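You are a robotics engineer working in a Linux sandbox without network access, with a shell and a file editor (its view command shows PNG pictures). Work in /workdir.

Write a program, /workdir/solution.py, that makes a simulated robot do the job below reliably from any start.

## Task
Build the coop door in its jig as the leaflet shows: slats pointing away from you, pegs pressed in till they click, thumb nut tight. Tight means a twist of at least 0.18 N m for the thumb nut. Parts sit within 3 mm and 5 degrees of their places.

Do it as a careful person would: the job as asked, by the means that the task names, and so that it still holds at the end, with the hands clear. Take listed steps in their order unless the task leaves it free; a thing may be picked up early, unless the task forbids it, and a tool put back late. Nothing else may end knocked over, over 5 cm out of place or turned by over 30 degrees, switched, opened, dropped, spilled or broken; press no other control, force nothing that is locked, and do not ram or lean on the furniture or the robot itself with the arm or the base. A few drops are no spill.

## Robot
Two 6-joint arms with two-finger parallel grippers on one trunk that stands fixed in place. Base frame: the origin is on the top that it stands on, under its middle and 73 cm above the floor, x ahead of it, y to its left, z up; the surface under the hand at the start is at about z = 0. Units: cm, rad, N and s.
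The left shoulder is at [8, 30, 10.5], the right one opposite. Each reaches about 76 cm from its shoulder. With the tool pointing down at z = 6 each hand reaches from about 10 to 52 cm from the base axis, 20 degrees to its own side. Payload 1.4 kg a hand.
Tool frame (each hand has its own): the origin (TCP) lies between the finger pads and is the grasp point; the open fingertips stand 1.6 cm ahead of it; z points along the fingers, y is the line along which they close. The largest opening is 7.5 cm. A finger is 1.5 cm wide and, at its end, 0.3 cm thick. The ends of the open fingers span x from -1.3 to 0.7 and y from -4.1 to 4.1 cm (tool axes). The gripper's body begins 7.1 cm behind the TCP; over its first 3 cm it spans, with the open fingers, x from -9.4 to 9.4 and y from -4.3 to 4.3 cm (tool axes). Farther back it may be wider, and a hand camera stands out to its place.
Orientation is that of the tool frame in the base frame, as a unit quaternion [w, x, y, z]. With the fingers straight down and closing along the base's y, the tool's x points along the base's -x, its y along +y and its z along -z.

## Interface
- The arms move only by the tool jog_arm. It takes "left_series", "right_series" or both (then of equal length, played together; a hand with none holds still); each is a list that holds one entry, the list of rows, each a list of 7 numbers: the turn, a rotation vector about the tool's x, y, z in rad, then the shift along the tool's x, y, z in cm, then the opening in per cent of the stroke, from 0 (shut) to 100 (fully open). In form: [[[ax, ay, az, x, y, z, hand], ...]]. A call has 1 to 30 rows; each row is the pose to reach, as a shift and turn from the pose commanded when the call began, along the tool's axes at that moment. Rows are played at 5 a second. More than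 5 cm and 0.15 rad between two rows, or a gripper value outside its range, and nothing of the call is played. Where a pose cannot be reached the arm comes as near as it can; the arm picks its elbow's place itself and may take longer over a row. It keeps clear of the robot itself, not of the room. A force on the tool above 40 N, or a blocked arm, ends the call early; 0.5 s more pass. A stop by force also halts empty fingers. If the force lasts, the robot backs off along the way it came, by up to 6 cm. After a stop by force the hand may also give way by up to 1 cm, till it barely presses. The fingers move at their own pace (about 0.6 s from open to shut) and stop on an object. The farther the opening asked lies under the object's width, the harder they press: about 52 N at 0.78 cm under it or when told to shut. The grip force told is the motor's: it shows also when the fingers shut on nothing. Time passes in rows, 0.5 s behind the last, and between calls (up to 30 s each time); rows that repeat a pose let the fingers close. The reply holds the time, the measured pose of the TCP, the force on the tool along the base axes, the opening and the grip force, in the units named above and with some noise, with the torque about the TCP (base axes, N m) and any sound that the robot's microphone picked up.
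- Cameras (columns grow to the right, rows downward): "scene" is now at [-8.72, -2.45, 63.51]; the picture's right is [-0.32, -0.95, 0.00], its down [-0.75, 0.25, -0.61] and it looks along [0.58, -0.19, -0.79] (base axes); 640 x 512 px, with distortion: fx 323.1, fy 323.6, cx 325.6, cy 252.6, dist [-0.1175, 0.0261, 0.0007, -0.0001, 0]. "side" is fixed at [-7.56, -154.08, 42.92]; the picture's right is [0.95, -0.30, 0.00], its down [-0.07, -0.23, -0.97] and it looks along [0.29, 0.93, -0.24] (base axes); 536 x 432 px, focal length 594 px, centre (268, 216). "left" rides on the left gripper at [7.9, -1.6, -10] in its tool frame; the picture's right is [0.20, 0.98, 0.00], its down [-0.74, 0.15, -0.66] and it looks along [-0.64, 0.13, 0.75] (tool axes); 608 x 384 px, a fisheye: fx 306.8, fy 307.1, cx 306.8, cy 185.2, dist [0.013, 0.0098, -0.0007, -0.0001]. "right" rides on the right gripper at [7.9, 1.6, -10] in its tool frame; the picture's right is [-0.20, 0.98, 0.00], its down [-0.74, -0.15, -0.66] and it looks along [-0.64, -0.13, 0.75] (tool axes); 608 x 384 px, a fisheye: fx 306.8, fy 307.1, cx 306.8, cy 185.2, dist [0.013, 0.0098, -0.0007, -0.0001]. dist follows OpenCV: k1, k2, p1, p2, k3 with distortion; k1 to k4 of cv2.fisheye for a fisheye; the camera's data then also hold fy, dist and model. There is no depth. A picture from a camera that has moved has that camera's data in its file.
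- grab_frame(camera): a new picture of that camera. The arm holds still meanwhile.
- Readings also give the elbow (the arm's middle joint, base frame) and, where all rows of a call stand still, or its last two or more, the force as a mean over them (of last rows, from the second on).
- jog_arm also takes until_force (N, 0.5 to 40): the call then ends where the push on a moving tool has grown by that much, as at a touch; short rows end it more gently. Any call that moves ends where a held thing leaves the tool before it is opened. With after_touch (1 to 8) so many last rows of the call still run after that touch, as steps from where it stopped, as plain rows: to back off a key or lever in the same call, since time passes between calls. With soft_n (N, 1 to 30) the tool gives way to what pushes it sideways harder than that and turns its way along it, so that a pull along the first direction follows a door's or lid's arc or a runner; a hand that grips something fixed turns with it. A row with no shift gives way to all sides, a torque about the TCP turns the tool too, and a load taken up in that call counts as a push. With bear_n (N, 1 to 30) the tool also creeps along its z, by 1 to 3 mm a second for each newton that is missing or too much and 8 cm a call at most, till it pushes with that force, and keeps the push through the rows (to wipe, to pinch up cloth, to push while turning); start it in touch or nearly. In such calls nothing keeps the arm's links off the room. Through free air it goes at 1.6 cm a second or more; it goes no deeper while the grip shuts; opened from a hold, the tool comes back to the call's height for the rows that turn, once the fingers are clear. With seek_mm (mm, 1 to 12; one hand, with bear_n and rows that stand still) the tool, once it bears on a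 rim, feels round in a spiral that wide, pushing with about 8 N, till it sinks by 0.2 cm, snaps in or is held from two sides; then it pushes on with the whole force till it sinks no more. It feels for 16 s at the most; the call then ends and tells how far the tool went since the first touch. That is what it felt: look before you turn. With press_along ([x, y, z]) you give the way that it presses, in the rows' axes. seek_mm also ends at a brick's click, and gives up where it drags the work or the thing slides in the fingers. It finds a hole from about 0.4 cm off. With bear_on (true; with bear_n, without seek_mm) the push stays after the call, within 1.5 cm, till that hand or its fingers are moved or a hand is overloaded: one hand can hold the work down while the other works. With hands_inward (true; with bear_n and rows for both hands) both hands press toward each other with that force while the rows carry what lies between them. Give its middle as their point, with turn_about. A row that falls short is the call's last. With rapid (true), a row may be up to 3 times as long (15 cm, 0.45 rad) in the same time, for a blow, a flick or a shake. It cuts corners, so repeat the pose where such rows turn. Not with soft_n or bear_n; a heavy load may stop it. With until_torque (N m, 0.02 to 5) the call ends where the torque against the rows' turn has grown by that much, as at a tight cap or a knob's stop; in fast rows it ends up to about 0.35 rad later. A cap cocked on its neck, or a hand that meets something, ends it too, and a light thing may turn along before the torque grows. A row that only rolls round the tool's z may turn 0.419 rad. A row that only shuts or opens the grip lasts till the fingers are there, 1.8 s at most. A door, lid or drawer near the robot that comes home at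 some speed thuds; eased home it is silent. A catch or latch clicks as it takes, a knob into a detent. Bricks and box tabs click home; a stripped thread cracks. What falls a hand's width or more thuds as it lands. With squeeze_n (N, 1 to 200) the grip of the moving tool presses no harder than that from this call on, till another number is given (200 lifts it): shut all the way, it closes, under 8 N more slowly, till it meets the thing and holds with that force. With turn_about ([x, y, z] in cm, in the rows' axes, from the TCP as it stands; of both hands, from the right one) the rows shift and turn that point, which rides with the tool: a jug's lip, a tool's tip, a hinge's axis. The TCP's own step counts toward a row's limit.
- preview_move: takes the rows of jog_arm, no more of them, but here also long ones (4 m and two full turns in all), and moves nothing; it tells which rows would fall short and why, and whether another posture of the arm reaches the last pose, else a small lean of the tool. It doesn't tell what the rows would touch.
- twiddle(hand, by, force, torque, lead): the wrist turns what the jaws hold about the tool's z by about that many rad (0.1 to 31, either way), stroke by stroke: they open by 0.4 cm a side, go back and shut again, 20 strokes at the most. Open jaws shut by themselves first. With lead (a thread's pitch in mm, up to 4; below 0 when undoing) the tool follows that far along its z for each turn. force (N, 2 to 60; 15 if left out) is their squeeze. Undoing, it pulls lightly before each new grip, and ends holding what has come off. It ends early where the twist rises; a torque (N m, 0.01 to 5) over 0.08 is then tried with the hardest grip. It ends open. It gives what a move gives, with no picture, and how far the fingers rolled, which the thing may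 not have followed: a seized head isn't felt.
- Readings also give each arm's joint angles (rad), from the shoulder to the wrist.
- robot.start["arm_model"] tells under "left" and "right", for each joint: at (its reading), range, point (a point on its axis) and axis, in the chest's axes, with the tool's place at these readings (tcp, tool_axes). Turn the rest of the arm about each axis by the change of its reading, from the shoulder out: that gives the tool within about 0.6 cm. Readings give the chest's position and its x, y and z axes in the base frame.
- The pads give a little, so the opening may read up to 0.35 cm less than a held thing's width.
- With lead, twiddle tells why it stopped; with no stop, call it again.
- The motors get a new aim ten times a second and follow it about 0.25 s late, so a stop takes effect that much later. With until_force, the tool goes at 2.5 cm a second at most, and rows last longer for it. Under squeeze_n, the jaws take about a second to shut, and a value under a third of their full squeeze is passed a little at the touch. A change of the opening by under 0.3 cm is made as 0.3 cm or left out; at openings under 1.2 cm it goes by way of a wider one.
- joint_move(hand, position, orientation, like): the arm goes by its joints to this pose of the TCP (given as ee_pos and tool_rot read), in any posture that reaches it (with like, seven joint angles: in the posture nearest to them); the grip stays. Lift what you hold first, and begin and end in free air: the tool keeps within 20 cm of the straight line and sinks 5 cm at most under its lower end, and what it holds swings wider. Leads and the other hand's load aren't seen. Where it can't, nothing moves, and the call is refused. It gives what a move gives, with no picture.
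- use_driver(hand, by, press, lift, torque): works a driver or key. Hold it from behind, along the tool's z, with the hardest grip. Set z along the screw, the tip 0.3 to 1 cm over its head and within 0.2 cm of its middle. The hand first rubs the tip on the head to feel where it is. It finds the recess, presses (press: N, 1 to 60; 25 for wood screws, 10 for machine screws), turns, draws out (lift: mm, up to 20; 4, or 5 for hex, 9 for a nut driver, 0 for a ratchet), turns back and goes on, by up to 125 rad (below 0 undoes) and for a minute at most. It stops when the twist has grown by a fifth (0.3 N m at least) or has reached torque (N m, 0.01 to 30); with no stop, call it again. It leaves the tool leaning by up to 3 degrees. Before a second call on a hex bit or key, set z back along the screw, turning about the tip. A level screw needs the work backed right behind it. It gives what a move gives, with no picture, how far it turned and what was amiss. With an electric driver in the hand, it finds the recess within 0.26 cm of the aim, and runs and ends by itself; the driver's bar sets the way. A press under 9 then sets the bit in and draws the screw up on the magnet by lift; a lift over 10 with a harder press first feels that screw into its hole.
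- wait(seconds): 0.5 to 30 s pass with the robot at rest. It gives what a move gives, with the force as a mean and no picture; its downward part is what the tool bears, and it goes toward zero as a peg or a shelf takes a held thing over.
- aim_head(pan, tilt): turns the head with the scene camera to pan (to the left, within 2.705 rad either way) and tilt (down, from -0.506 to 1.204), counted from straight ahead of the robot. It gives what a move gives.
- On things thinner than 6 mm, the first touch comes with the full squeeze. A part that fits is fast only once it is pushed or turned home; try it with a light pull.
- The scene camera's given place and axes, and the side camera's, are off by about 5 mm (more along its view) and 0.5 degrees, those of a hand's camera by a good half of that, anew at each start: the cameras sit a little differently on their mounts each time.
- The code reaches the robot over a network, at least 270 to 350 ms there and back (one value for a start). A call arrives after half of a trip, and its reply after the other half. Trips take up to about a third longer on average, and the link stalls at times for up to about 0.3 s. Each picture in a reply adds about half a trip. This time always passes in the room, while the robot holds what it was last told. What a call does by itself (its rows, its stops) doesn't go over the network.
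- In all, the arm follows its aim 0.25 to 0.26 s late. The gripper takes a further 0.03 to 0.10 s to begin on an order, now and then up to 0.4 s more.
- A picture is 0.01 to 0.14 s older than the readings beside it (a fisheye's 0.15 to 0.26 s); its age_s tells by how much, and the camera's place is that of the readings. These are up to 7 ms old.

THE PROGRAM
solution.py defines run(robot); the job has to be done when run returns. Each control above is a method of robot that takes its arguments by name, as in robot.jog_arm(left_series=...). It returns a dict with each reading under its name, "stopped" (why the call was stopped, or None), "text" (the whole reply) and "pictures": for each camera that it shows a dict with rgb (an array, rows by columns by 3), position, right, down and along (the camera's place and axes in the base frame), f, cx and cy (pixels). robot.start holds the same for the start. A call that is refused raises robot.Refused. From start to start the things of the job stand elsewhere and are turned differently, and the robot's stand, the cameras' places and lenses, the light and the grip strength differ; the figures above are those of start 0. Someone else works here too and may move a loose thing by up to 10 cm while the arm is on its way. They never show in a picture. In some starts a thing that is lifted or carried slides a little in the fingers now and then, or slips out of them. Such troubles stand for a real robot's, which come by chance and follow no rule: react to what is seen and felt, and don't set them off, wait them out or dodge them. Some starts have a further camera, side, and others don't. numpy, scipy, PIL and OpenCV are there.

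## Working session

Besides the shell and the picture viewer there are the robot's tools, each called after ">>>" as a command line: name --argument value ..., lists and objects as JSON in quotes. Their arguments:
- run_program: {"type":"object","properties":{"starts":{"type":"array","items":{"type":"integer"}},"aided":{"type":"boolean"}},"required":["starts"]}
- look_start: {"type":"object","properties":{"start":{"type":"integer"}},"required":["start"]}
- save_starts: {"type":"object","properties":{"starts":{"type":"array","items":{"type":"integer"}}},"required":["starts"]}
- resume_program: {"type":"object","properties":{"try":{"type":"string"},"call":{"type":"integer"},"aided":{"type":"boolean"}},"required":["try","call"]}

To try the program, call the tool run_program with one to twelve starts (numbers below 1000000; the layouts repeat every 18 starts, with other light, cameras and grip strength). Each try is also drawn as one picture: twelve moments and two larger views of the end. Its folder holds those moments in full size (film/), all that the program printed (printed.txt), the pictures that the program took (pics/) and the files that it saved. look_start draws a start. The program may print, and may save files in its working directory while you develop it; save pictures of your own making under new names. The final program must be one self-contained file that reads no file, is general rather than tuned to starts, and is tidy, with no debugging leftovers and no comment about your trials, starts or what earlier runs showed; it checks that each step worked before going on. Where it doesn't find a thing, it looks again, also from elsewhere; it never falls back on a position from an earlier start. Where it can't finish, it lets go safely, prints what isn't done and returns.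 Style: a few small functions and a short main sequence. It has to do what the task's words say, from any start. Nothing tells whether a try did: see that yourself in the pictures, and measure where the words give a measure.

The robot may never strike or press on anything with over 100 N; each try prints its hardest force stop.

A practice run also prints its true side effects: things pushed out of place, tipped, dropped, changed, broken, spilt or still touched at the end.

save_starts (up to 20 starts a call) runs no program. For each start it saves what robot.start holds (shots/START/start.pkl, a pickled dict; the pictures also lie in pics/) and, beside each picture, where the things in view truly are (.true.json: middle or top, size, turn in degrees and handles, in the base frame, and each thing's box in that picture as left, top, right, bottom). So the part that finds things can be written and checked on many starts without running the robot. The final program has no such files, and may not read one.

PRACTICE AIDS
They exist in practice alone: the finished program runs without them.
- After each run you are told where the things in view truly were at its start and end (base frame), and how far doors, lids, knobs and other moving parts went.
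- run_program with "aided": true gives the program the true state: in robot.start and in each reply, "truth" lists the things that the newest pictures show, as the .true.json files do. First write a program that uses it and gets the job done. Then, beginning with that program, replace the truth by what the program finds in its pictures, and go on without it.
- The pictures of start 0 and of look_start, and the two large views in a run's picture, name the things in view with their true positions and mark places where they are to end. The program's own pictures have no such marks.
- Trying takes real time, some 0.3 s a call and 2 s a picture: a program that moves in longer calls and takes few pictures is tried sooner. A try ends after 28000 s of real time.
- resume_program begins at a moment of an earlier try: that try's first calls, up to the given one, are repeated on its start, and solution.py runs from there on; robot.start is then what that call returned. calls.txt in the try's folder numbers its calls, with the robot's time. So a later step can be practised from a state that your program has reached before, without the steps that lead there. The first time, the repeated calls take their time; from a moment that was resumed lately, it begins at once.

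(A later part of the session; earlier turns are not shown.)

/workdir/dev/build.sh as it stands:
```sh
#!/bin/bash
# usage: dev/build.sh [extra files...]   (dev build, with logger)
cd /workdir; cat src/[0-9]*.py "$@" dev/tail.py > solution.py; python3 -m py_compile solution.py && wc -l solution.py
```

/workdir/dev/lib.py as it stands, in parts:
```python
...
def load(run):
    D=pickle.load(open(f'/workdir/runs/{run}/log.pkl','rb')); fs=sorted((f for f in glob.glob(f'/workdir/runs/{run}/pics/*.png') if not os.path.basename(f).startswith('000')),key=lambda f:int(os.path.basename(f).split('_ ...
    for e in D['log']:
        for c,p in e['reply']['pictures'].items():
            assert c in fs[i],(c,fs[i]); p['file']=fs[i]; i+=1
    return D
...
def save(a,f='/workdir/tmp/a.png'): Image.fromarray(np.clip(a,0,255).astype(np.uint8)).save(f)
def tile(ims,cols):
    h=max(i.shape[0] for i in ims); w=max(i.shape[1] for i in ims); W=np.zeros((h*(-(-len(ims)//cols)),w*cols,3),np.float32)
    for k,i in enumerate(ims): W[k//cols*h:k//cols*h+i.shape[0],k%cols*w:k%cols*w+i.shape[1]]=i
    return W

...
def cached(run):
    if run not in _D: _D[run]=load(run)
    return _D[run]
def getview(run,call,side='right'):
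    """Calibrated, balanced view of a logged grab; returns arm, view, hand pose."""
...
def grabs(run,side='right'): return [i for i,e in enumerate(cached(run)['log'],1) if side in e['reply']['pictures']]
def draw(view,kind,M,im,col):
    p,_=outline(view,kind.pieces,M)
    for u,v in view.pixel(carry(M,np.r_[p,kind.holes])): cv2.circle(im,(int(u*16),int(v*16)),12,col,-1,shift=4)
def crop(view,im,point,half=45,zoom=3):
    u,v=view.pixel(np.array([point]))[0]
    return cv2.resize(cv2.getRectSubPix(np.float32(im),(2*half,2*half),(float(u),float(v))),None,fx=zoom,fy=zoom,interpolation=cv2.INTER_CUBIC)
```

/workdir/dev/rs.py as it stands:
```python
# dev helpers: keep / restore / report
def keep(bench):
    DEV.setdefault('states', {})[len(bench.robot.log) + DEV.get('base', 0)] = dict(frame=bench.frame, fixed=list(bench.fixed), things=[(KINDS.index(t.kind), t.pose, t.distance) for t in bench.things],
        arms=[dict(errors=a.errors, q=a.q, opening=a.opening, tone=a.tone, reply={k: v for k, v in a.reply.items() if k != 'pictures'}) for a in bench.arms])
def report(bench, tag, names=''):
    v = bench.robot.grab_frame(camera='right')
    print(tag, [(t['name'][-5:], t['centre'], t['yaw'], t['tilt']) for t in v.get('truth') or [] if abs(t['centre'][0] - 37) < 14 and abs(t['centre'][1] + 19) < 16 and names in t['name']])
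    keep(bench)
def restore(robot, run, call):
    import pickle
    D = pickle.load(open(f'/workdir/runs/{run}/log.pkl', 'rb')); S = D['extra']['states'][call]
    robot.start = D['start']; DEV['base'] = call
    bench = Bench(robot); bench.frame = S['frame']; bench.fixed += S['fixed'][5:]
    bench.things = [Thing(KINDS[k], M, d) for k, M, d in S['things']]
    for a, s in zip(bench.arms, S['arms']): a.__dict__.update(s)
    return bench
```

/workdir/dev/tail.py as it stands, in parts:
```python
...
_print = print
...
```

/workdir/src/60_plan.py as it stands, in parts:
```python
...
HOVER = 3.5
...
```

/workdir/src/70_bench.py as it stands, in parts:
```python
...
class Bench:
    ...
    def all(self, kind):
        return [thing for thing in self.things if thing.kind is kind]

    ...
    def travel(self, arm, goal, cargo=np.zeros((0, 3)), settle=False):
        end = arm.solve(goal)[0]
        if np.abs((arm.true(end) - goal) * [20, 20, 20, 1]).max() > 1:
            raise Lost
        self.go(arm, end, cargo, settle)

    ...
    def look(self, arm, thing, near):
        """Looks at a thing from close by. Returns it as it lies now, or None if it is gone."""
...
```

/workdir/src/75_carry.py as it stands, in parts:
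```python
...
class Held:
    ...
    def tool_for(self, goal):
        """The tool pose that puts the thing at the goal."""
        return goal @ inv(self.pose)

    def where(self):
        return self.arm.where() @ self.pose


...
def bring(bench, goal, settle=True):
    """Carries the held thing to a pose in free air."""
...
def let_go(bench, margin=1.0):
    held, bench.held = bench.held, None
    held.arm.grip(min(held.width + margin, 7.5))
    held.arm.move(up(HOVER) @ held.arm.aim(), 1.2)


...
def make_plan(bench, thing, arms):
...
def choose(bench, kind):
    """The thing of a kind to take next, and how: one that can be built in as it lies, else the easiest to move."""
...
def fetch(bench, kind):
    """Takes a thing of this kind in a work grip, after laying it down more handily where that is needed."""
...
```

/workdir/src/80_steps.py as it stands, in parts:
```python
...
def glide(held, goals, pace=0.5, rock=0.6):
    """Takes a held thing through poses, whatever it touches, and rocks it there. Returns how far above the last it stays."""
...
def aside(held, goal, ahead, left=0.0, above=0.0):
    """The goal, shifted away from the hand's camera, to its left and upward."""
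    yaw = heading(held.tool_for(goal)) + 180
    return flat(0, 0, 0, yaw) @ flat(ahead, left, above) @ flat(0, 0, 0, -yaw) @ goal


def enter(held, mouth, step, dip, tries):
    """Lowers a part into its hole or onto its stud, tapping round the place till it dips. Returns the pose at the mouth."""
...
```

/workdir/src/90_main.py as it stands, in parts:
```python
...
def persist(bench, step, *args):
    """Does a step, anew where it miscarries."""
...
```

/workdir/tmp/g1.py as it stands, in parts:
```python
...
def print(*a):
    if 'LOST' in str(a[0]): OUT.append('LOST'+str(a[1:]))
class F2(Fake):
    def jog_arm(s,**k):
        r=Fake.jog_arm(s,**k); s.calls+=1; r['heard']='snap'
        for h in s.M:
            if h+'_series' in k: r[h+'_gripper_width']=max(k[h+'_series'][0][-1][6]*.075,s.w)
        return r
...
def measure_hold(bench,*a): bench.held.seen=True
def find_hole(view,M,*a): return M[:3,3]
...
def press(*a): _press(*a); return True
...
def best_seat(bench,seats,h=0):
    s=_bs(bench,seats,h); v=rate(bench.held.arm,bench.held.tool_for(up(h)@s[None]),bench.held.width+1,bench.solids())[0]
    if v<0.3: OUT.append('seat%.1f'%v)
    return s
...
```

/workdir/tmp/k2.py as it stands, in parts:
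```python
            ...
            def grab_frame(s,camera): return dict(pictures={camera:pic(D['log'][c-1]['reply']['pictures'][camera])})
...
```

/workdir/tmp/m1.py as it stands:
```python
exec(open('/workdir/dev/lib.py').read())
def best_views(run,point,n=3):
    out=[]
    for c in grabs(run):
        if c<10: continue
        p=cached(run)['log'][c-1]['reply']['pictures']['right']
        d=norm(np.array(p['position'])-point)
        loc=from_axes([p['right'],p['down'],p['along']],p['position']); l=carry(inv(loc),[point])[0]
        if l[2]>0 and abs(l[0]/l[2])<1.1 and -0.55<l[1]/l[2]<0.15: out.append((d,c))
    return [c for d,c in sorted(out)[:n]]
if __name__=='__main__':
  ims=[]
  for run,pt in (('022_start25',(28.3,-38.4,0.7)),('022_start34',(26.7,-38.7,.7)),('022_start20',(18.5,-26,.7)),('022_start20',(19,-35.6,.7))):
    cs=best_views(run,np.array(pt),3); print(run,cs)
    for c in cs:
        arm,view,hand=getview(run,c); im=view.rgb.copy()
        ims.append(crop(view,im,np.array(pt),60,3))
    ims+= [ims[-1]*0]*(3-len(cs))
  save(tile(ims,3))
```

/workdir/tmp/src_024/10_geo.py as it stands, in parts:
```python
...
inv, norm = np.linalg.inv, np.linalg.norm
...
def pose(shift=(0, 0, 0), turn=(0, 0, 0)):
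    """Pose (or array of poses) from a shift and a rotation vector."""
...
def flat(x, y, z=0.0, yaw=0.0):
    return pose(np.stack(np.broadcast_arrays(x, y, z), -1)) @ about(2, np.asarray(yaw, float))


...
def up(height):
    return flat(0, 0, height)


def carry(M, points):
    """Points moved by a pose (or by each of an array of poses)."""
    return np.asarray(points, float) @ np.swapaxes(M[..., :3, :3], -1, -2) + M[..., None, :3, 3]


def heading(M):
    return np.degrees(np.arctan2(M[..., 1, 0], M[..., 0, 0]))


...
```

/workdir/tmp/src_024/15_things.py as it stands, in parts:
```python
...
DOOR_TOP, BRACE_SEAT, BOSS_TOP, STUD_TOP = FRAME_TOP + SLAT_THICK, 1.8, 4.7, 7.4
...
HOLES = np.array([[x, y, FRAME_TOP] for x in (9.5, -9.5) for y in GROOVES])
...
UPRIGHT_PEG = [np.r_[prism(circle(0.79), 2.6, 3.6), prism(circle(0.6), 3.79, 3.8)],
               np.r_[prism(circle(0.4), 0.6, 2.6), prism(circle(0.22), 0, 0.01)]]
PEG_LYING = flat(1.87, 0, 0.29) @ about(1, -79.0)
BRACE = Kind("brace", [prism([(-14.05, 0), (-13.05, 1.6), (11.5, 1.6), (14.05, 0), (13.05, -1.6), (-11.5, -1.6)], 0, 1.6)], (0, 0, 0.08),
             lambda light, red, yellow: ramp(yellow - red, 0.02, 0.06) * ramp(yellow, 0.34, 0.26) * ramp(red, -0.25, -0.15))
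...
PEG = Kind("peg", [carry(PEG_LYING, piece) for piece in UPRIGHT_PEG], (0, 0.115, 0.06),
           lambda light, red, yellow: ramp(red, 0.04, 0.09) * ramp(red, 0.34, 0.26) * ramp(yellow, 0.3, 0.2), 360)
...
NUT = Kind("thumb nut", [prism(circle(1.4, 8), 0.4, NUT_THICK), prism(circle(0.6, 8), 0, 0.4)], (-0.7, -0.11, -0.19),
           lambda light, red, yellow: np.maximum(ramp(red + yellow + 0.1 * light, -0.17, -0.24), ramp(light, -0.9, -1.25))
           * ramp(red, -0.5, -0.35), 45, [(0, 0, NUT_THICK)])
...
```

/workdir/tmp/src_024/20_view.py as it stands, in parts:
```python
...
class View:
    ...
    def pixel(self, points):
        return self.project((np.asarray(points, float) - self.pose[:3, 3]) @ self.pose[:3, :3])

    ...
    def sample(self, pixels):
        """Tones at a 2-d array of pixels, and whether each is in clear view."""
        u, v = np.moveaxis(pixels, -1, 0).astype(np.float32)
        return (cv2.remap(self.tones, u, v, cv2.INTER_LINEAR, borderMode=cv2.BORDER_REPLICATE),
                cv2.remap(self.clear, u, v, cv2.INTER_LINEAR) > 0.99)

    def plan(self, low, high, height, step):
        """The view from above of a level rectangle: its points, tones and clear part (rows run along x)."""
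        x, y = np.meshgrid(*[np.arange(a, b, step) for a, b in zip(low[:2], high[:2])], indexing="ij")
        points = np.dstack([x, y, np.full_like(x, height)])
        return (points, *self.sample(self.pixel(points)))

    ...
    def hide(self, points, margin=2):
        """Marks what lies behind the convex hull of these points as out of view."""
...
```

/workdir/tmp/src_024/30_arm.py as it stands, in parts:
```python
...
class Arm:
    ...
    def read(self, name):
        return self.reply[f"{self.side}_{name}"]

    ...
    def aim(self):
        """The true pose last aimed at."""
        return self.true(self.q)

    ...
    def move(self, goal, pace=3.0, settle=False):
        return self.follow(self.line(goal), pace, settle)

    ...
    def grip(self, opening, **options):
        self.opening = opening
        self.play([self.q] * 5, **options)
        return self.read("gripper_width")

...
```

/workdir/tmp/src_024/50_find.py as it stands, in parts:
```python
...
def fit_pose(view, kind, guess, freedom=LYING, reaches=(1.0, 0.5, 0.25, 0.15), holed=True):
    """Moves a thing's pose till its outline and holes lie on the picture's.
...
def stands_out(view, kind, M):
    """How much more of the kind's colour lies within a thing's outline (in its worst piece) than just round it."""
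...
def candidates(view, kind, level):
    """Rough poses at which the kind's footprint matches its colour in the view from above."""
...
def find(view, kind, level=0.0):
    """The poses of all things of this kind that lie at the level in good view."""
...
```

```bash
cd /workdir && awk -F'[][]' '$2>=640 && $2<=703' runs/024_start34/out.txt | cut -c1-150; awk -F'[][]' '$2>=535 && $2<=560' runs/024_start21/out.txt | cut -c1-150;  awk -F'[][]' '$2>=530 && $2<=556' runs/024_start24/out.txt | cut -c1-150; awk -F'[][]' '$2>=246 && $2<=291' runs/024_start34/out.txt | grep press | cut -c1-150
```

```text
[642]    hold peg shown 0.43 agreed 0.74 [ 0.    0.   -0.   -0.   -0.   -0.15]
[642]    hole [ 0.04  0.12 -0.  ]
[644]    glide [-0.09  0.01  0.03] [ 0.05 -0.07  0.18] F [-0.3, 2.0, 0.1] [0.02, -0.04, -0.02] 1.43
[646]    glide [ 0.21 -0.25  0.53] [-0.12  1.47  0.28] F [-0.5, -1.1, 1.3] [-0.02, -0.06, 0.03] 1.43
[648]    glide [ 0.22 -0.31  0.5 ] [-0.24  1.58  0.3 ] F [0.0, 3.9, 5.2] [0.03, 0.11, -0.04] 1.43
[650]    glide [ 0.22 -0.32  0.46] [-0.04  1.55  0.36] F [2.4, 1.9, 0.6] [-0.08, 0.01, -0.03] 1.43
[655]    press -0.5 [ 0.14 -0.34  1.29] [-1.8, 0.9, 17.7] 
[656]    press -0.1 [ 0.13 -0.42  1.1 ] [-2.8, 0.3, 23.0] 
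[657]    press 0.2 [ 0.09 -0.36  0.86] [-5.0, -0.5, 25.0] 
[658]    press 0.6 [-0.04 -0.41  0.68] [-5.3, -0.5, 28.6] 
[659]    press 0.9 [-0.1  -0.42  0.58] [-5.7, 1.5, 34.6] 
[663]    take peg [28.62 -9.94  5.09] 142 off [ 0.   -0.06  0.  ] width 1.43
[665]    glide [ 0.12 -0.22  0.43] [-0.13  1.23  0.27] F [1.1, 2.9, 2.0] [-0.05, 0.04, -0.03] 1.43
[667]    glide [ 0.17 -0.21  0.46] [-0.08  1.27  0.36] F [0.7, 0.2, 0.5] [-0.1, -0.04, 0.03] 1.43
[669]    glide [ 0.25 -0.24  0.48] [-0.16  1.33  0.23] F [0.1, 4.6, 2.9] [-0.05, 0.1, 0.0] 1.43
[674]    press -0.5 [-0.01 -0.16  1.13] [-3.2, 2.6, 19.9] 
[675]    press -0.1 [-0.08 -0.18  0.98] [-3.6, 1.3, 22.7] 
[676]    press 0.2 [-0.16 -0.3   0.62] [-5.0, 1.6, 24.0] 
[677]    press 0.6 [-0.22 -0.27  0.5 ] [-9.0, -0.2, 28.2] 
[678]    press 0.9 [-0.26 -0.26  0.37] [-11.0, 0.9, 35.0] 
[682]    take peg [28.65 -9.86  5.11] 141 off [-0.05  0.04  0.02] width 1.43
[684]    glide [ 0.2  -0.24  0.46] [-0.11  1.13  0.31] F [1.2, 3.6, 1.7] [-0.06, -0.03, -0.01] 1.43
[686]    glide [ 0.24 -0.26  0.46] [-0.02  1.12  0.26] F [1.4, 4.5, 1.3] [-0.04, 0.03, -0.05] 1.43
[688]    glide [ 0.27 -0.29  0.46] [-0.11  1.61  0.23] F [-0.1, -0.3, 0.7] [-0.01, -0.16, -0.04] 1.43
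[694]    press -0.5 [-0.15 -0.33  1.  ] [-1.5, 2.0, 14.6] 
[695]    press -0.1 [-0.18 -0.34  0.91] [-5.6, 0.1, 21.3] 
[696]    press 0.2 [-0.21 -0.31  0.61] [-4.5, -0.1, 22.0] 
[697]    press 0.6 [-0.27 -0.38  0.41] [-7.2, -1.8, 26.9] 
[698]    press 0.9 [-0.29 -0.48  0.24] [-10.8, 0.3, 31.5] 
[699]   [699] jog_arm stopped: stopped in row 3 (right hand): the force on the tool passed its limit at 41 N (the readings are from after the stop); t
[699]    press 1.3 [-0.18 -0.39  0.74] [-3.1, -0.1, 13.9] 
[703]    LOST ['    return step(bench, *args)', '  File "solution.py", line 1412, in fit_peg']
[538]    hold peg shown 0.43 agreed 0.89 [-0.    0.    0.    0.   -0.   -0.13]
[538]    hole [0.06 0.04 0.  ]
[540]    glide [-0.01 -0.02  0.07] [0.07 0.11 0.08] F [-1.7, -2.5, 0.4] [-0.01, 0.01, 0.0] 1.45
[542]    glide [ 0.21 -0.23  0.44] [-0.38  1.28  0.03] F [0.0, -0.1, 1.9] [-0.04, -0.05, 0.03] 1.42
[544]    glide [ 0.28 -0.23  0.43] [-0.41  1.67  0.29] F [0.6, -1.6, 1.2] [-0.06, -0.05, 0.03] 1.42
[546]    glide [ 0.34 -0.32  0.48] [-0.09  1.45 -0.08] F [1.1, 2.4, 0.0] [-0.06, -0.08, -0.01] 1.42
[551]    press -0.5 [-0.07 -0.4   1.23] [-1.5, 2.9, 22.3] 
[552]    press -0.1 [-0.03 -0.41  0.99] [-3.3, 2.5, 23.7] 
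[553]    press 0.2 [-0.09 -0.43  0.81] [-4.9, 1.2, 27.9] 
[554]    press 0.6 [-0.03 -0.41  0.75] [-5.9, 1.3, 35.3] 
[558]    take peg [ 28.19 -15.29   5.11] 130 off [-0.04  0.02  0.  ] width 1.42
[560]    glide [ 0.25 -0.25  0.51] [-0.14  1.39  0.13] F [-0.6, 0.6, 1.8] [-0.04, -0.04, 0.01] 1.42
[531]    hold peg shown 0.41 agreed 0.83 [-0.    0.   -0.    0.   -0.01 -0.01]
[531]    hole [-0.07  0.06  0.  ]
[533]    glide [0.01 0.   0.04] [0.13 0.27 0.08] F [0.6, -2.3, -0.6] [-0.01, -0.03, 0.04] 1.43
[535]    glide [ 0.22 -0.25  0.47] [-0.34  1.18  0.01] F [1.8, 4.1, 2.8] [-0.06, 0.06, 0.0] 1.43
[537]    glide [ 0.27 -0.26  0.44] [-0.24  1.5   0.08] F [0.4, -1.6, 1.3] [-0.02, -0.06, 0.09] 1.43
[539]    glide [ 0.27 -0.3   0.42] [-0.19  1.55  0.17] F [0.1, -0.5, -1.0] [0.03, -0.11, 0.01] 1.43
[544]    press -0.5 [-0.02 -0.25  1.14] [-3.1, 1.7, 18.4] 
[545]    press -0.1 [-0.06 -0.19  0.84] [-3.5, 3.6, 22.8] 
[546]    press 0.2 [-0.18 -0.26  0.61] [-3.4, 2.6, 24.7] 
[547]    press 0.6 [-0.18 -0.26  0.45] [-6.3, 4.2, 31.4] 
[548]    press 0.9 [-0.25 -0.21  0.31] [-6.9, 3.1, 32.4] 
[552]    take peg [ 27.49 -16.39   5.05] 131 off [ 0.05 -0.12  0.2 ] width 0.0
[554]    LOST ['    return step(bench, *args)', '  File "solution.py", line 1412, in fit_peg']
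[259]    press -0.5 [-0.05  0.2   0.99] [0.5, -2.3, 9.8] 
[260]    press -0.1 [-0.02  0.19  0.8 ] [1.7, -1.8, 13.2] 
[261]    press 0.2 [-0.02  0.14  0.7 ] [-1.4, -1.0, 17.0] 
[262]    press 0.6 [-0.04  0.15  0.61] [-1.3, -1.6, 21.5] 
[263]    press 0.9 [-0.12  0.14  0.39] [-2.3, -2.4, 23.6] 
[264]    press 1.3 [-0.18  0.12  0.06] [-3.0, -1.6, 25.3] 
[265]    press 1.6 [-0.21  0.11 -0.11] [-2.1, -3.4, 26.6] 
[266]    press 2.0 [-0.2   0.13 -0.23] [-8.4, -2.7, 30.3] 
[267]    press 2.3 [-0.23  0.12 -0.28] [-6.7, -3.8, 34.4] 
[283]    press -0.5 [-0.14  0.1   0.76] [5.5, -0.3, 7.8] 
[284]    press -0.1 [-0.05  0.15  0.63] [-5.8, 0.0, 7.3] 
[285]    press 0.2 [-0.13  0.13  0.53] [-4.0, -0.8, 12.7] 
[286]    press 0.6 [-0.13  0.2   0.4 ] [-0.6, -0.6, 17.2] 
[287]    press 0.9 [-0.11  0.15  0.03] [-2.5, -0.8, 15.0] 
[288]    press 1.3 [-0.14  0.08 -0.4 ] [-3.1, 0.6, 16.2] snap
[289]    press 1.6 [-0.15  0.08 -0.46] [-1.4, -1.6, 22.0] snap
```

```bash
cd /workdir && export OMP_NUM_THREADS=1 && cat > tmp/n1.py <<'EOF'
exec(open('/workdir/dev/lib.py').read())
ims=[]
for run,a,b,pt in (('024_start24',553,600,(27.6,-16)),('024_start34',388,430,(46.5,-9.7)),('024_start34',700,765,(27.6,-9.7))):
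    n=0
    for c in grabs(run):
        if a<=c<=b:
            arm,view,hand=getview(run,c); P=np.r_[np.array(pt)+view.frame[:2,3]-[37,-19],5.5]
            ts=[(t['centre'],t['yaw'],t['tilt']) for t in view.truth if norm(np.array(t['centre'][:2])-pt)<3 and 'peg' in t['name']]
            if ts and view.sample(view.pixel([P])[None])[1].all() and norm(P-view.pose[:3,3])<30 and n<3:
                print(run,c,ts); ims.append(crop(view,view.rgb,P,70,2.5)); n+=1
save(tile(ims,5))
EOF
python3 tmp/n1.py; grep -A3 "^\[38[3-8]\]" runs/024_start34/out.txt | cut -c1-200 | head
```

```text
024_start24 584 [([25.8, -14.0, 7.5], -155.0, 1), ([27.4, -15.9, 4.0], 84.0, 0)]
024_start24 591 [([27.4, -15.9, 4.0], 84.0, 0)]
024_start24 598 [([25.9, -13.9, 7.4], -154.0, 1), ([27.4, -15.9, 4.0], 84.0, 0)]
024_start34 409 [([44.5, -8.0, 7.8], 48.0, 0), ([46.4, -9.6, 5.3], 65.0, 2)]
024_start34 424 [([46.4, -12.3, 7.4], 135.0, 1), ([46.4, -9.6, 5.3], 65.0, 2)]
[384]    glide [0.08 0.08 0.06] [-0.16  0.19 -0.2 ] F [-2.7, -3.8, 0.7] [0.0, 0.0, -0.01] 1.43
[386]    glide [-0.01 -0.1   0.19] [ 0.1   0.67 -0.14] F [3.1, 6.0, 2.6] [-0.03, 0.03, -0.06] 1.43
[388]    LOST ['    ~~~~~~~~~~~~^^^^^^^^^^^^^^^^^^^', '  File "solution.py", line 963, in travel']
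[394]    take peg [ 26.13 -41.97   0.  ] 166 off [ 0.04 -0.03 -0.07] width 1.45
[405]    take peg [ 26.99 -45.12   0.  ] 42 off [-0.03 -0.13  0.03] width 1.45
[409]    hold peg shown 0.43 agreed 0.95 [-0.   -0.    0.   -0.    0.   -0.18]
```

View /workdir/tmp/a.png

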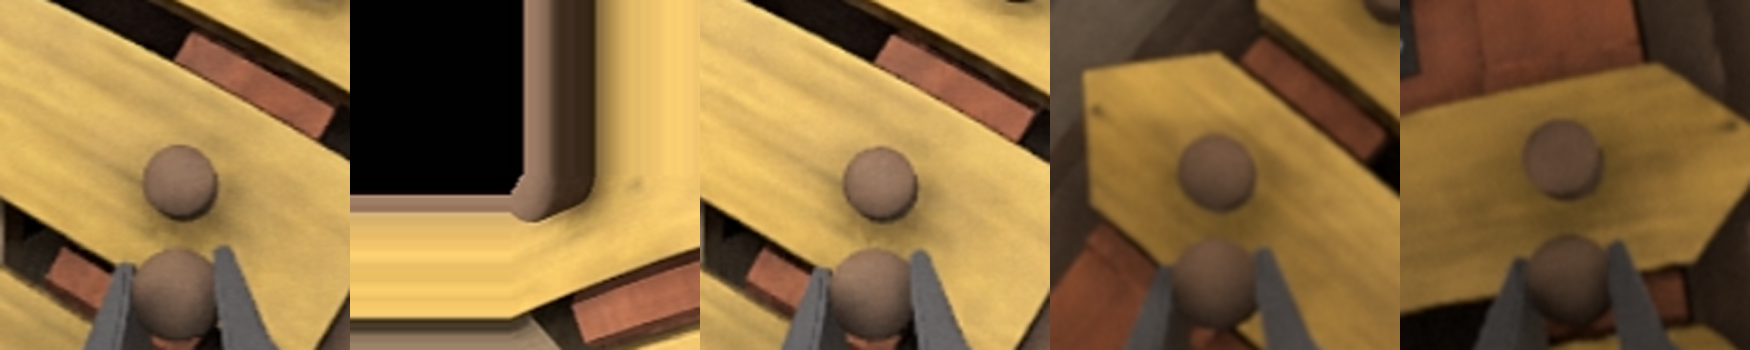

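```bash
cd /workdir && grep -h "STEP peg 1" runs/024_start{20,21,24,25,34}/out.txt; cat > dev/e11.py <<'EOF'


def tr(bench, tag, mouth):
    v = bench.robot.grab_frame(camera='right'); m = mouth[:2] - bench.frame[:2, 3] + [37, -19]
    T = v.get('truth') or []
    print('   TR', tag, [(np.round(np.array(t['centre']) - [*m, 4], 1).tolist(), t['tilt']) for t in T if 'peg' in t['name'] and norm(t['centre'][:2] - m) < 2],
          [(np.round(np.array(t['centre'][:2]) - [37.1, m[1]], 1).tolist(), t['yaw']) for t in T if 'slat' in t['name'] and abs(t['centre'][1] - m[1]) < 2])

def fit_peg(bench, hole):
    held, mouth = fetch(bench, PEG), carry(bench.frame, [[*hole[:2], DOOR_TOP]])[0]
    goal = best_seat(bench, flat(*mouth, np.arange(0, 360, 10.0)) @ inv(PEG_LYING), -1.75)
    bring(bench, aside(held, goal, 2.7, 0, 0.9))
    place = find_hole(measure_hold(bench, [0.02, 0.02, 0.5, 0, 0, 0]), flat(*mouth))
    print('   hole', None if place is None else place - mouth, 'yaw', heading(held.tool_for(goal)) + 180, 'tilt', np.degrees(np.arccos(-held.tool_for(goal)[2, 2])))
    if place is None:
        raise Lost
    goal = enter(held, pose(place - mouth) @ goal, 0.25, 0.85, 5)
    tr(bench, 'tap', mouth)
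    held.arm.sounds = ""
    for depth in (1.2, 1.5, 1.8, 2.2):
        glide(held, [up(-depth) @ goal], 0.3, 0.5); tr(bench, 'down%.1f' % depth, mouth)
    glide(held, [up(-1.5) @ goal], 0.3, 0.5)
    let_go(bench, 0.9); tr(bench, 'free', mouth)
    press(bench, place[:2]); tr(bench, 'pressed', mouth)
    bench.fixed.append((flat(*mouth[:2], DOOR_TOP - 2.6), UPRIGHT_PEG[0]))

def run(robot):
    bench = restore(robot._r, *RESUME); bench.robot = robot
    for a in bench.arms: a.robot = robot
    for i in (0, 4, 1, 5, 2, 6):
        print('STEP peg', i + 1); persist(bench, fit_peg, HOLES[i])
EOF
python3 - <<'EOF'
import pickle
for s in (20,21,24,25,34): print(s,list(pickle.load(open(f'/workdir/runs/024_start{s}/log.pkl','rb'))['extra']['states']))
EOF
tail -12 dev/e10.py; sed -n 1,5p runs/024_start21/calls.txt; grep -n "" runs/024_start21/calls.txt | sed -n 232,238p | cut -c1-100
```

```text
[241] STEP peg 1
[229] STEP peg 1
[255] STEP peg 1
[252] STEP peg 1
[235] STEP peg 1
20 [79, 100, 131, 169, 205, 241, 269, 325, 365, 406, 444, 480, 530, 570, 590, 718]
21 [79, 107, 130, 154, 193, 229, 267, 320, 362, 418, 456, 516, 715, 772, 792]
24 [79, 104, 148, 184, 221, 255, 285, 331, 370, 419, 459, 508, 641, 670, 689, 788]
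25 [79, 101, 124, 170, 206, 252, 280, 323, 361, 449, 493, 531, 585, 622, 645, 747]
34 [79, 101, 123, 160, 198, 235, 291, 319, 352, 474, 509, 570, 612]
        arm.settle(held.tool_for(slanted(-1, 0.7, 6, -2)))
        glide(held, [slanted(1.2, 0.7, 6, -2)], 0.3)
        glide(held, [slanted(1.2, height, pitch, -2.5, roll_), slanted(1.2, height, pitch, 3, roll_)], 0.2)
        glide(held, [slanted(1.2, height, pitch, 2.5, 0)], 0.2)
        z = glide(held, [slanted(1.0, -0.1, -0.5, 1.5), slanted(0.3, -0.2, 0)], 0.3)
        ok = z + d[2] < 0.45
        res.append('%d:%.2f' % (n % 4, z))
        M = slanted(0, 0, 0 if ok else 3.3, seat=seat0)
        glide(held, [slanted(0, 0 if ok else 0.8, 0, seat=seat0)], rock=0)
        arm.grip(4.2); arm.settle(M @ grip); arm.grip(0); held.pose = inv(grip)
        glide(held, [slanted(0, 0.5, 3.3 * (not ok), seat=seat0), slanted(0, 1.9, 3.3 * (not ok), seat=seat0), slanted(-0.8, 2.5, 7)], rock=0)
    _print(*res); print('RES', *res)
1 4.0 s jog_arm
2 7.2 s jog_arm
3 8.5 s aim_head
4 8.8 s grab_frame
5 16.6 s jog_arm
232:232 784.0 s grab_frame
233:233 788.1 s jog_arm
234:234 793.3 s jog_arm
235:235 795.4 s jog_arm
236:236 797.2 s jog_arm
237:237 804.1 s jog_arm
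238:238 806.9 s jog_arm
```

```bash
cd /workdir && cat >> dev/rs.py <<'EOF'
def auto_restore(robot, prefix):
    import pickle, glob
    best = (1e9,)
    for f in glob.glob(f'/workdir/runs/{prefix}*/log.pkl'):
        D = pickle.load(open(f, 'rb'))
        for call in D['extra'].get('states', {}):
            if call > len(D['log']): continue
            p, q = D['log'][call - 1]['reply']['pictures'].get('right'), robot.start['pictures'].get('right')
            best = min(best, (norm(np.array(p['position']) - q['position']) + abs(p['f'] - q['f']), f.split('/')[-2], call))
    print('restored', best)
    return restore(robot, *best[1:])
EOF
sed -i "s/bench = restore(robot._r, \*RESUME); bench.robot = robot/bench = auto_restore(robot, '024_')/; /for a in bench.arms: a.robot = robot/d" dev/e11.py; dev/build.sh dev/rs.py dev/e11.py
```

```text
1608 solution.py
```

>>> resume_program --try "024_start21" --call 229 --aided true

```text
start 21: the program ran to its end; ended at 1727 s after 314 calls; force stops 0; side effects: none; picture: runs/025_start21/film.png
truly, at the start (base frame, cm): pointed brace middle [29.2, -42.4, 0.8], turned 4.0 degrees; pointed slat middle [34.1, 5.3, 0.6], turned -90.0 degrees; pointed slat middle [37.7, 14.2, 0.6], turned -88.0 degrees; pointed slat middle [24.3, 22.2, 0.6], turned -88.0 degrees; pointed slat middle [45.1, 33.8, 0.6], turned -77.0 degrees; turn button middle [39.3, -51.5, 0.6], turned 121.0 degrees; wooden peg middle [41.0, -63.7, 0.7], turned 147.0 degrees; wooden peg middle [8.2, -44.9, 0.7], turned -120.0 degrees; wooden peg middle [9.5, -55.1, 0.7], turned 94.0 degrees; wooden peg middle [56.1, -47.1, 0.7], turned -162.0 degrees; wooden peg middle [19.5, -29.4, 0.7], turned 83.0 degrees; wooden peg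 middle [18.6, -35.1, 0.7], turned -116.0 degrees; wooden peg middle [48.0, -64.2, 0.7], turned -129.0 degrees; wooden peg middle [26.3, -71.6, 0.7], turned 161.0 degrees; thumb nut middle [46.5, -58.8, 0.8], turned 107.0 degrees; peg block middle [28.0, -57.5, 1.1], turned -90.0 degrees
truly, at the end (base frame, cm): pointed brace middle [36.9, -19.0, 2.5], turned -58.0 degrees; pointed slat middle [37.0, -28.3, 4.0], turned -90.0 degrees; pointed slat middle [37.1, -22.2, 4.0], turned -90.0 degrees; pointed slat middle [37.0, -16.0, 4.0], turned -90.0 degrees; pointed slat middle [37.0, -9.7, 4.0], turned -90.0 degrees; turn button middle [39.3, -51.5, 0.6], turned 121.0 degrees; wooden peg middle [27.5, -22.1, 4.0], turned -85.0 degrees; wooden peg middle [46.5, -22.2, 4.0], turned -126.0 degrees; wooden peg middle [46.5, -16.0, 4.0], turned 136.0 degrees; wooden peg middle [27.4, -28.3, 4.0], turned -86.0 degrees; wooden peg middle [19.5, -29.4, 0.7], turned 83.0 degrees; wooden peg middle [46.4, -28.4, 4.0], turned -113.0 degrees; wooden peg middle [27.5, -15.9, 4.0], turned 132.0 degrees; wooden peg middle [26.3, -71.6, 0.7], turned 161.0 degrees; thumb nut middle [46.5, -58.8, 0.8], turned 107.0 degrees; door frame middle [37.0, -19.0, 4.3], turned -90.0 degrees
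calls 314 cpu 37
```

```bash
cd /workdir && cat > tmp/n2.py <<'EOF'
import sys,re
for l in open(f'/workdir/runs/{sys.argv[1]}/out.txt'):
    t=l.split(']',1)[1].strip(); v=[float(x) for x in re.findall(r'-?\d+\.\d*',t)]
    if t.startswith('STEP'): print('\n'+t,end=' ')
    elif t.startswith('hole'): print(re.sub(r'(\.\d\d)\d+',r'\1',t))
    elif t.startswith('glide'): print('  g %.2f %.2f %.2f p%.1f F%.0f'%(*v[:3],v[4],v[8]),end='')
    elif t.startswith('TR'): print(' ',t[3:].replace(' ',''))
    elif t.startswith('press'): print(' %.2f/%.0f%s'%(v[3],v[6],'*'*('snap' in t)),end='')
    elif t.startswith('LOST'): print('LOST')
EOF
python3 tmp/n2.py 025_start21
```

```text
STEP peg 1 hole [-0.08 -0.09 -0.  ] yaw 260.0 tilt 36.99
  g 0.05 -0.01 0.00 p0.1 F-2  tap[([-0.1,-0.1,1.9],1)][([-0.1,-0.1],-90.0)]
  g 0.14 0.02 0.11 p0.5 F1  down1.2[([0.0,-0.1,1.7],2)][([0.0,-0.1],-90.0)]
  g 0.13 0.10 0.28 p0.8 F2  down1.5[([0.0,-0.1,1.5],2)][([0.0,-0.1],-90.0)]
  g 0.15 0.12 0.34 p0.7 F2  down1.8[([0.0,-0.1,1.3],2)][([0.0,-0.1],-90.0)]
  g 0.15 0.11 0.42 p0.9 F3  down2.2[([0.0,-0.1,1.0],2)][([0.0,-0.1],-90.0)]
  g 0.14 -0.08 -0.08 p-0.5 F1  free[([0.0,-0.1,1.1],0)][([0.0,-0.1],-90.0)]
 0.78/7 0.59/11 0.39/11 0.24/11 -0.07/11 -0.32/12* -0.40/20*  pressed[([0.0,-0.1,0.0],0)][([0.0,-0.1],-90.0)]

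STEP peg 5 hole [ 0.01 -0.1   0.  ] yaw 260.0 tilt 36.99
  g 0.01 0.02 0.03 p0.2 F-0  tap[([0.0,-0.1,1.8],1)][([0.0,-0.1],-90.0)]
  g 0.08 0.10 0.18 p0.3 F0  down1.2[([0.0,-0.1,1.6],0)][([0.0,-0.1],-90.0)]
  g 0.09 0.25 0.40 p1.2 F4  down1.5[([0.0,0.0,1.5],2)][([0.0,-0.1],-90.0)]
  g 0.13 0.39 0.54 p1.6 F2  down1.8[([0.1,0.1,1.4],4)][([0.0,-0.1],-90.0)]
  g 0.11 0.38 0.50 p1.8 F4  down2.2[([0.1,0.1,1.0],5)][([0.0,-0.1],-90.0)]
  g 0.10 0.12 0.06 p0.4 F-2  free[([0.0,0.0,1.2],3)][([0.0,-0.1],-90.0)]
 0.75/10 0.59/16 0.15/13 -0.16/13* -0.38/23*  pressed[([0.0,0.0,0.0],1)][([0.0,-0.1],-90.0)]

STEP peg 2 hole [-0.02 -0.06  0.  ] yaw 250.0 tilt 36.99
  g -0.07 0.02 0.00 p0.2 F0  tap[([-0.1,-0.1,1.5],3)][([-0.1,-0.1],-90.0)]
  g 0.01 0.00 -0.00 p0.0 F2  down1.2[([0.0,0.0,1.1],2)][([0.0,0.0],-90.0)]
  g 0.03 0.13 0.19 p0.5 F2  down1.5[([0.0,0.0,1.0],1)][([0.0,0.0],-90.0)]
  g 0.05 0.13 0.37 p0.9 F4  down1.8[([0.0,0.0,1.0],1)][([0.0,0.0],-90.0)]
  g 0.12 0.27 0.67 p1.7 F4  down2.2[([0.0,0.0,0.9],3)][([0.0,0.0],-90.0)]
  g 0.15 -0.00 0.02 p0.3 F-2  free[([0.0,0.0,0.9],1)][([0.0,0.0],-90.0)]
 0.71/7 0.59/9 0.48/12 0.13/10 -0.24/14* -0.39/18*  pressed[([0.0,0.0,0.0],1)][([0.0,0.0],-90.0)]

STEP peg 6 hole [-0.    0.12  0.  ] yaw 140.0 tilt 36.99
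  g 0.01 -0.02 -0.02 p0.1 F-1  tap[([0.0,0.0,1.8],1)][([0.0,-0.1],-90.0)]
  g 0.09 -0.15 0.11 p0.5 F-1  down1.2[([0.0,-0.1,1.6],0)][([0.0,-0.1],-90.0)]
  g 0.16 -0.17 0.33 p1.1 F5  down1.5[([0.1,-0.1,1.6],2)][([0.0,-0.1],-90.0)]
  g 0.29 -0.23 0.53 p1.9 F6  down1.8[([0.2,-0.2,1.5],5)][([0.0,-0.1],-90.0)]
  g 0.41 -0.29 0.64 p2.4 F4  down2.2[([0.2,-0.2,1.2],9)][([0.1,-0.1],-90.0)]
  g 0.11 -0.07 0.05 p0.6 F-1  free[([0.0,-0.1,1.3],4)][([0.0,0.0],-90.0)]
 0.80/13 0.57/18 0.15/13 -0.13/15* -0.32/23*  pressed[([0.0,0.0,0.0],1)][([0.0,-0.1],-90.0)]

STEP peg 3 hole [-0.08  0.05  0.  ] yaw 119.99 tilt 36.99
  g 0.08 0.01 0.06 p0.2 F-1  tap[([0.0,-0.1,1.9],1)][([0.0,0.0],-90.0)]
  g 0.06 -0.03 0.09 p0.2 F1  down1.2[([0.0,-0.1,1.5],1)][([0.0,0.0],-90.0)]
  g 0.05 -0.03 0.17 p0.2 F-2  down1.5[([0.0,-0.1,1.3],1)][([0.0,0.0],-90.0)]
  g 0.05 -0.03 0.17 p0.6 F1  down1.8[([0.0,-0.1,1.1],1)][([0.0,0.0],-90.0)]
  g 0.11 -0.14 0.39 p1.1 F4  down2.2[([0.0,-0.1,0.9],1)][([0.0,0.0],-90.0)]
  g 0.03 0.04 -0.24 p-0.5 F-2  free[([0.0,-0.1,0.9],1)][([-0.1,0.0],-90.0)]
 0.78/6 0.59/8 0.36/10 0.20/11 -0.04/11 -0.32/17* -0.38/18*  pressed[([0.0,-0.1,0.0],0)][([-0.1,0.0],-90.0)]

STEP peg 7 hole [-0.    0.04 -0.  ] yaw 130.0 tilt 36.99
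  g 0.07 0.01 0.00 p0.1 F0  tap[([0.0,0.0,1.8],2)][([-0.1,-0.1],-90.0)]
  g 0.04 0.00 0.16 p0.3 F1  down1.2[([0.0,-0.1,1.6],1)][([-0.1,-0.1],-90.0)]
  g 0.08 -0.09 0.22 p0.6 F3  down1.5[([0.0,-0.1,1.3],1)][([-0.1,-0.1],-90.0)]
  g 0.07 -0.07 0.14 p0.3 F2  down1.8[([0.0,-0.1,1.0],2)][([-0.1,-0.1],-90.0)]
  g 0.15 -0.13 0.41 p0.9 F3  down2.2[([0.0,-0.1,0.8],2)][([-0.1,-0.1],-90.0)]
  g 0.03 0.11 -0.14 p-0.2 F-4  free[([0.0,0.0,1.0],1)][([-0.1,-0.1],-90.0)]
 0.72/9 0.55/12 0.15/11 -0.17/13* -0.27/24*  pressed[([0.0,0.0,0.0],0)][([-0.1,-0.1],-90.0)]
```

```bash
cd /workdir && export OMP_NUM_THREADS=1 && cat > tmp/n3.py <<'EOF'
exec(open('/workdir/tmp/m1.py').read().split("if __name__")[0])
run='024_start21'; D=cached(run); ims=[]
for i in range(792,806):
    e=D['log'][i-1]; r=e['reply']
    if e['name']=='grab_frame': print(i,'grab',[(t['centre'],t['yaw'],t['tilt']) for t in r.get('truth') or [] if 'nut' in t['name']])
    elif 'right_series' in e['args']: print(i,r['right_ee_pos'],r['right_gripper_width'],r['right_wrist_force'],len(e['args']['right_series'][0]),r.get('heard'))
c=[c for c in grabs(run) if 793<c<798][0]; arm,view,hand=getview(run,c); im=view.rgb.copy()
for M in find(view,NUT): draw(view,NUT,M,im,(255,0,255)); print(M[:3,3],heading(M)); ims.append(crop(view,im,M[:3,3],50,3.5))
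e=D['log'][796]['reply']; arm.reply=e; W=arm.where(); print(W[:3,3],heading(W)+180,view.frame[:2,3])
P=np.r_[np.array([19.5,-29.4])+view.frame[:2,3]-[37,-19],.7]
for c in best_views(run,P,9):
    arm,view,hand=getview(run,c)
    for M,corners in view.fixed: view.hide(carry(M,corners))
    im=view.rgb*(0.6+0.4*view.clear[...,None]); ims.append(crop(view,im,P,50,3.5))
    print(c,view.pose[:3,3],[(g[:2,3].round(1).tolist(),*np.round(fit_pose(view,PEG,g)[1:],2).tolist(),round(float(stands_out(view,PEG,fit_pose(view,PEG,g)[0])),2)) for g in candidates(view,PEG,0) if norm(g[:2,3]-P[:2])<3])
save(tile(ims,5))
EOF
python3 tmp/n3.py
```

```text
792 grab [([46.5, -58.8, 0.8], 107.0, 0)]
793 [48.02, -59.15, 7.41] 7.45 [4.7, -4.2, 1.5] 29 None
794 grab [([46.5, -58.8, 0.8], 107.0, 0)]
795 [46.67, -59.24, 6.4] 4.06 [-8.3, 6.8, -1.3] 22 None
796 [46.53, -59.4, 2.86] 4.06 [-3.5, 3.1, 0.0] 22 None
797 [46.28, -59.33, 2.52] 4.06 [-3.3, 3.1, -2.2] 19 None
798 [46.31, -59.24, 2.48] 1.57 [5.9, -4.4, 2.1] 5 None
799 [46.4, -59.36, 6.18] 1.57 [-0.7, 1.8, 0.7] 5 None
800 [51.69, -63.73, 11.2] 1.57 [0.7, -0.2, -1.8] 10 None
801 [43.07, -53.2, 5.72] 1.57 [0.2, -1.6, -1.6] 29 None
802 [43.25, -53.27, 2.61] 1.57 [-4.8, 2.2, -0.1] 22 None
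803 [43.29, -53.28, 2.61] 2.96 [-7.0, 2.8, -1.0] 5 None
804 [43.29, -53.24, 5.73] 2.96 [1.7, -0.6, -2.6] 5 None
805 [44.99, -49.93, 6.4] 7.51 [4.8, -2.0, 1.3] 20 None
[ 46.38 -57.41   0.  ] 17.730265716133836
[ 46.33 -58.15   2.13] 239.00149188842306 [ 36.88 -17.62]
516 [ 29.68 -28.05  21.22] []
501 [ 23.8  -19.77  22.51] [([19.4, -28.0], 0.68, 1.0, 0.86)]
456 [ 28.82 -19.49  21.25] [([19.4, -28.2], 0.43, 1.0, 0.87)]
439 [ 28.16 -30.51  22.54] [([19.4, -28.0], 0.49, 1.0, 0.88)]
33 [26.28 -8.58 22.24] [([19.4, -28.3], 0.52, 1.0, 0.88)]
129 [ 37.52 -21.81  23.75] []
130 [ 37.52 -21.81  23.75] []
153 [ 37.64 -15.56  23.72] []
154 [ 37.65 -15.56  23.72] []
```

View /workdir/tmp/a.png

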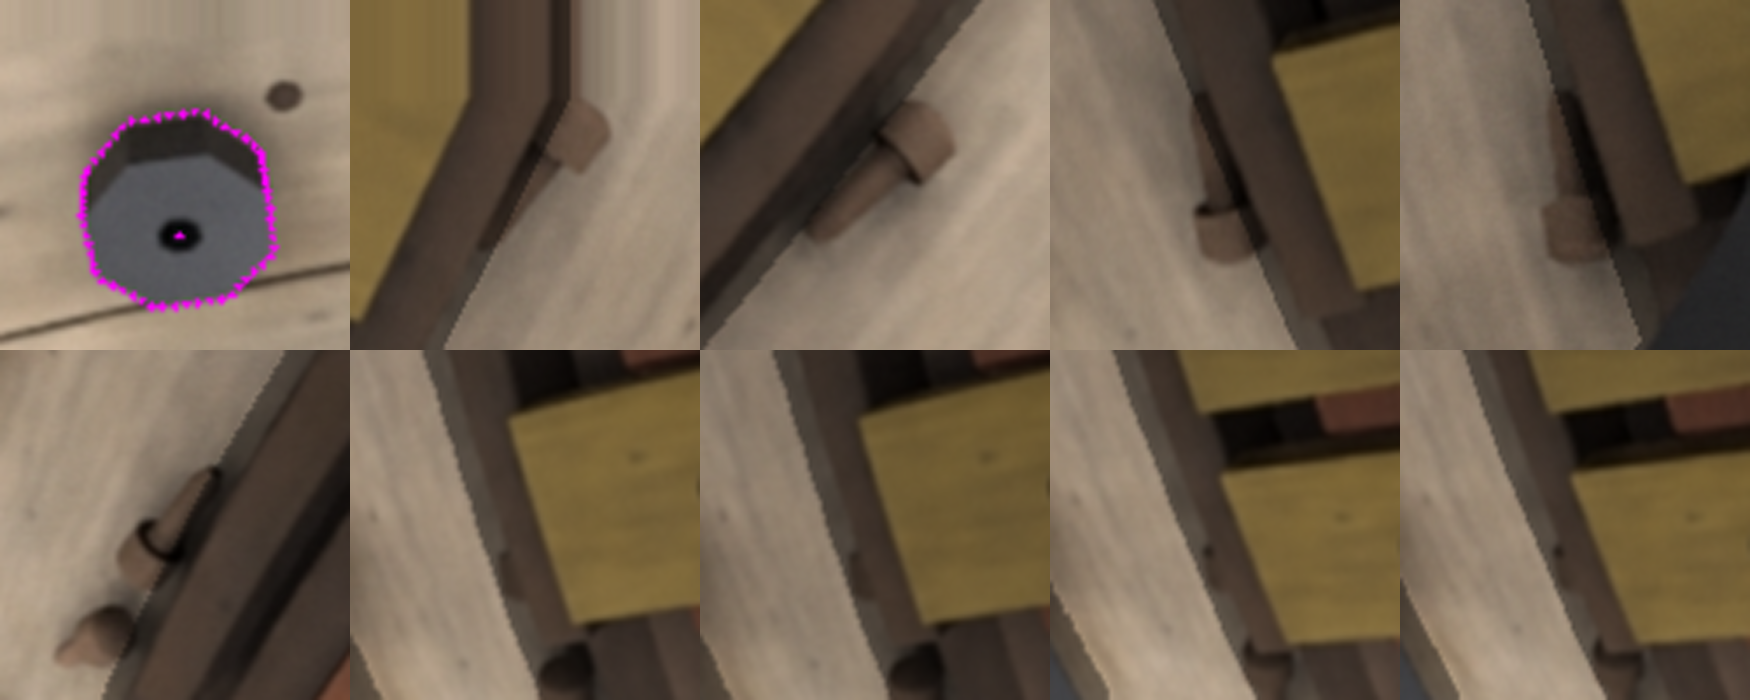

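```bash
cd /workdir && cat > dev/e12.py <<'EOF'


def close(arm, how):
    t = arm.reply['t']
    if how == 'A': arm.grip(0, squeeze_n=6); w = arm.read('gripper_width'); arm.grip(0, squeeze_n=200)
    if how == 'B':
        o = np.r_[np.maximum(arm.opening - 0.35 * np.arange(1, 9), 0), 0, 0, 0]; arm.opening = 0
        arm.reply = arm.robot.jog_arm(right_series=[[[0, 0, 0, 0, 0, 0, v / 7.5 * 100] for v in o]])
    if how == 'C': arm.grip(0)
    return arm.read('gripper_width'), arm.reply['t'] - t

def run(robot):
    bench = auto_restore(robot, '024_'); arm = bench.right
    for kind in (NUT, BRACE) if bench.all(BRACE) else (NUT,):
        thing, first = choose(bench, kind); thing = bench.look(arm, thing, thing.pose @ first.grip); plan = make_plan(bench, thing, [arm])
        M = thing.pose; print('plan', plan.score, plan.grip[:3, 2], plan.spot is None)
        arm.opening = plan.opening + 0.3; bench.travel(arm, up(HOVER) @ M @ plan.grip); flipped = False
        for how in 'ABC':
            out = []
            for n in range(18):
                y = (0.25, -0.25, 0.45, -0.45, 0.6, -0.6)[n % 6]; z = (0, -0.2, 0.25)[n // 6]
                M = M @ pose(plan.grip[:3, 1] * y)
                arm.move(up(z) @ M @ plan.grip, 1.5, True); w, t = close(arm, how); out.append('%.2f' % w)
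                flipped = abs(w - kind.width) > 0.65
                if flipped: break
                arm.grip(plan.opening + 0.3)
            print('RES', kind.name, how, t, *out); _print(kind.name, how, '%.1f s' % t, *out)
            if flipped: break
        arm.grip(5); arm.move(up(5) @ arm.aim())
EOF
dev/build.sh dev/rs.py dev/e12.py
```

```text
1607 solution.py
```

>>> resume_program --try "024_start21" --call 79 --aided true

```text
start 21: the program ran to its end; ended at 575 s after 98 calls; force stops 0; side effects: none; picture: runs/026_start21/film.png
truly, at the start (base frame, cm): pointed brace middle [29.2, -42.4, 0.8], turned 4.0 degrees; pointed slat middle [34.1, 5.3, 0.6], turned -90.0 degrees; pointed slat middle [37.7, 14.2, 0.6], turned -88.0 degrees; pointed slat middle [24.3, 22.2, 0.6], turned -88.0 degrees; pointed slat middle [45.1, 33.8, 0.6], turned -77.0 degrees; turn button middle [39.3, -51.5, 0.6], turned 121.0 degrees; wooden peg middle [41.0, -63.7, 0.7], turned 147.0 degrees; wooden peg middle [8.2, -44.9, 0.7], turned -120.0 degrees; wooden peg middle [9.5, -55.1, 0.7], turned 94.0 degrees; wooden peg middle [56.1, -47.1, 0.7], turned -162.0 degrees; wooden peg middle [19.5, -29.4, 0.7], turned 83.0 degrees; wooden peg middle [18.6, -35.1, 0.7], turned -116.0 degrees; wooden peg middle [48.0, -64.2, 0.7], turned -129.0 degrees; wooden peg middle [26.3, -71.6, 0.7], turned 161.0 degrees; thumb nut middle [46.5, -58.8, 0.8], turned 107.0 degrees; peg block middle [28.0, -57.5, 1.1], turned -90.0 degrees
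truly, at the end (base frame, cm): pointed brace middle [29.2, -42.4, 0.8], turned 4.0 degrees; pointed slat middle [34.1, 5.3, 0.6], turned -90.0 degrees; pointed slat middle [37.7, 14.2, 0.6], turned -88.0 degrees; pointed slat middle [24.3, 22.2, 0.6], turned -88.0 degrees; pointed slat middle [45.1, 33.8, 0.6], turned -77.0 degrees; turn button middle [39.3, -51.5, 0.6], turned 121.0 degrees; wooden peg middle [41.0, -63.7, 0.7], turned 147.0 degrees; wooden peg middle [8.2, -44.9, 0.7], turned -120.0 degrees; wooden peg middle [9.5, -55.1, 0.7], turned 94.0 degrees; wooden peg middle [56.1, -47.1, 0.7], turned -162.0 degrees; wooden peg middle [19.5, -29.4, 0.7], turned 83.0 degrees; wooden peg middle [18.6, -35.1, 0.7], turned -116.0 degrees; wooden peg middle [48.0, -64.2, 0.7], turned -129.0 degrees; wooden peg middle [26.3, -71.6, 0.7], turned 161.0 degrees; thumb nut middle [48.1, -57.8, 0.8], turned 126.0 degrees; peg block middle [28.0, -57.5, 1.1], turned -90.0 degrees
thumb nut A 4.8 s 2.49 2.49 2.49 2.49 2.49 2.49 2.49 2.49 2.49 2.49 2.49 2.49 2.49 2.49 2.49 2.49 2.49 2.49
thumb nut B 3.2 s 2.49 2.49 2.49 2.49 2.49 2.44 0.00
calls 98 cpu 2
```

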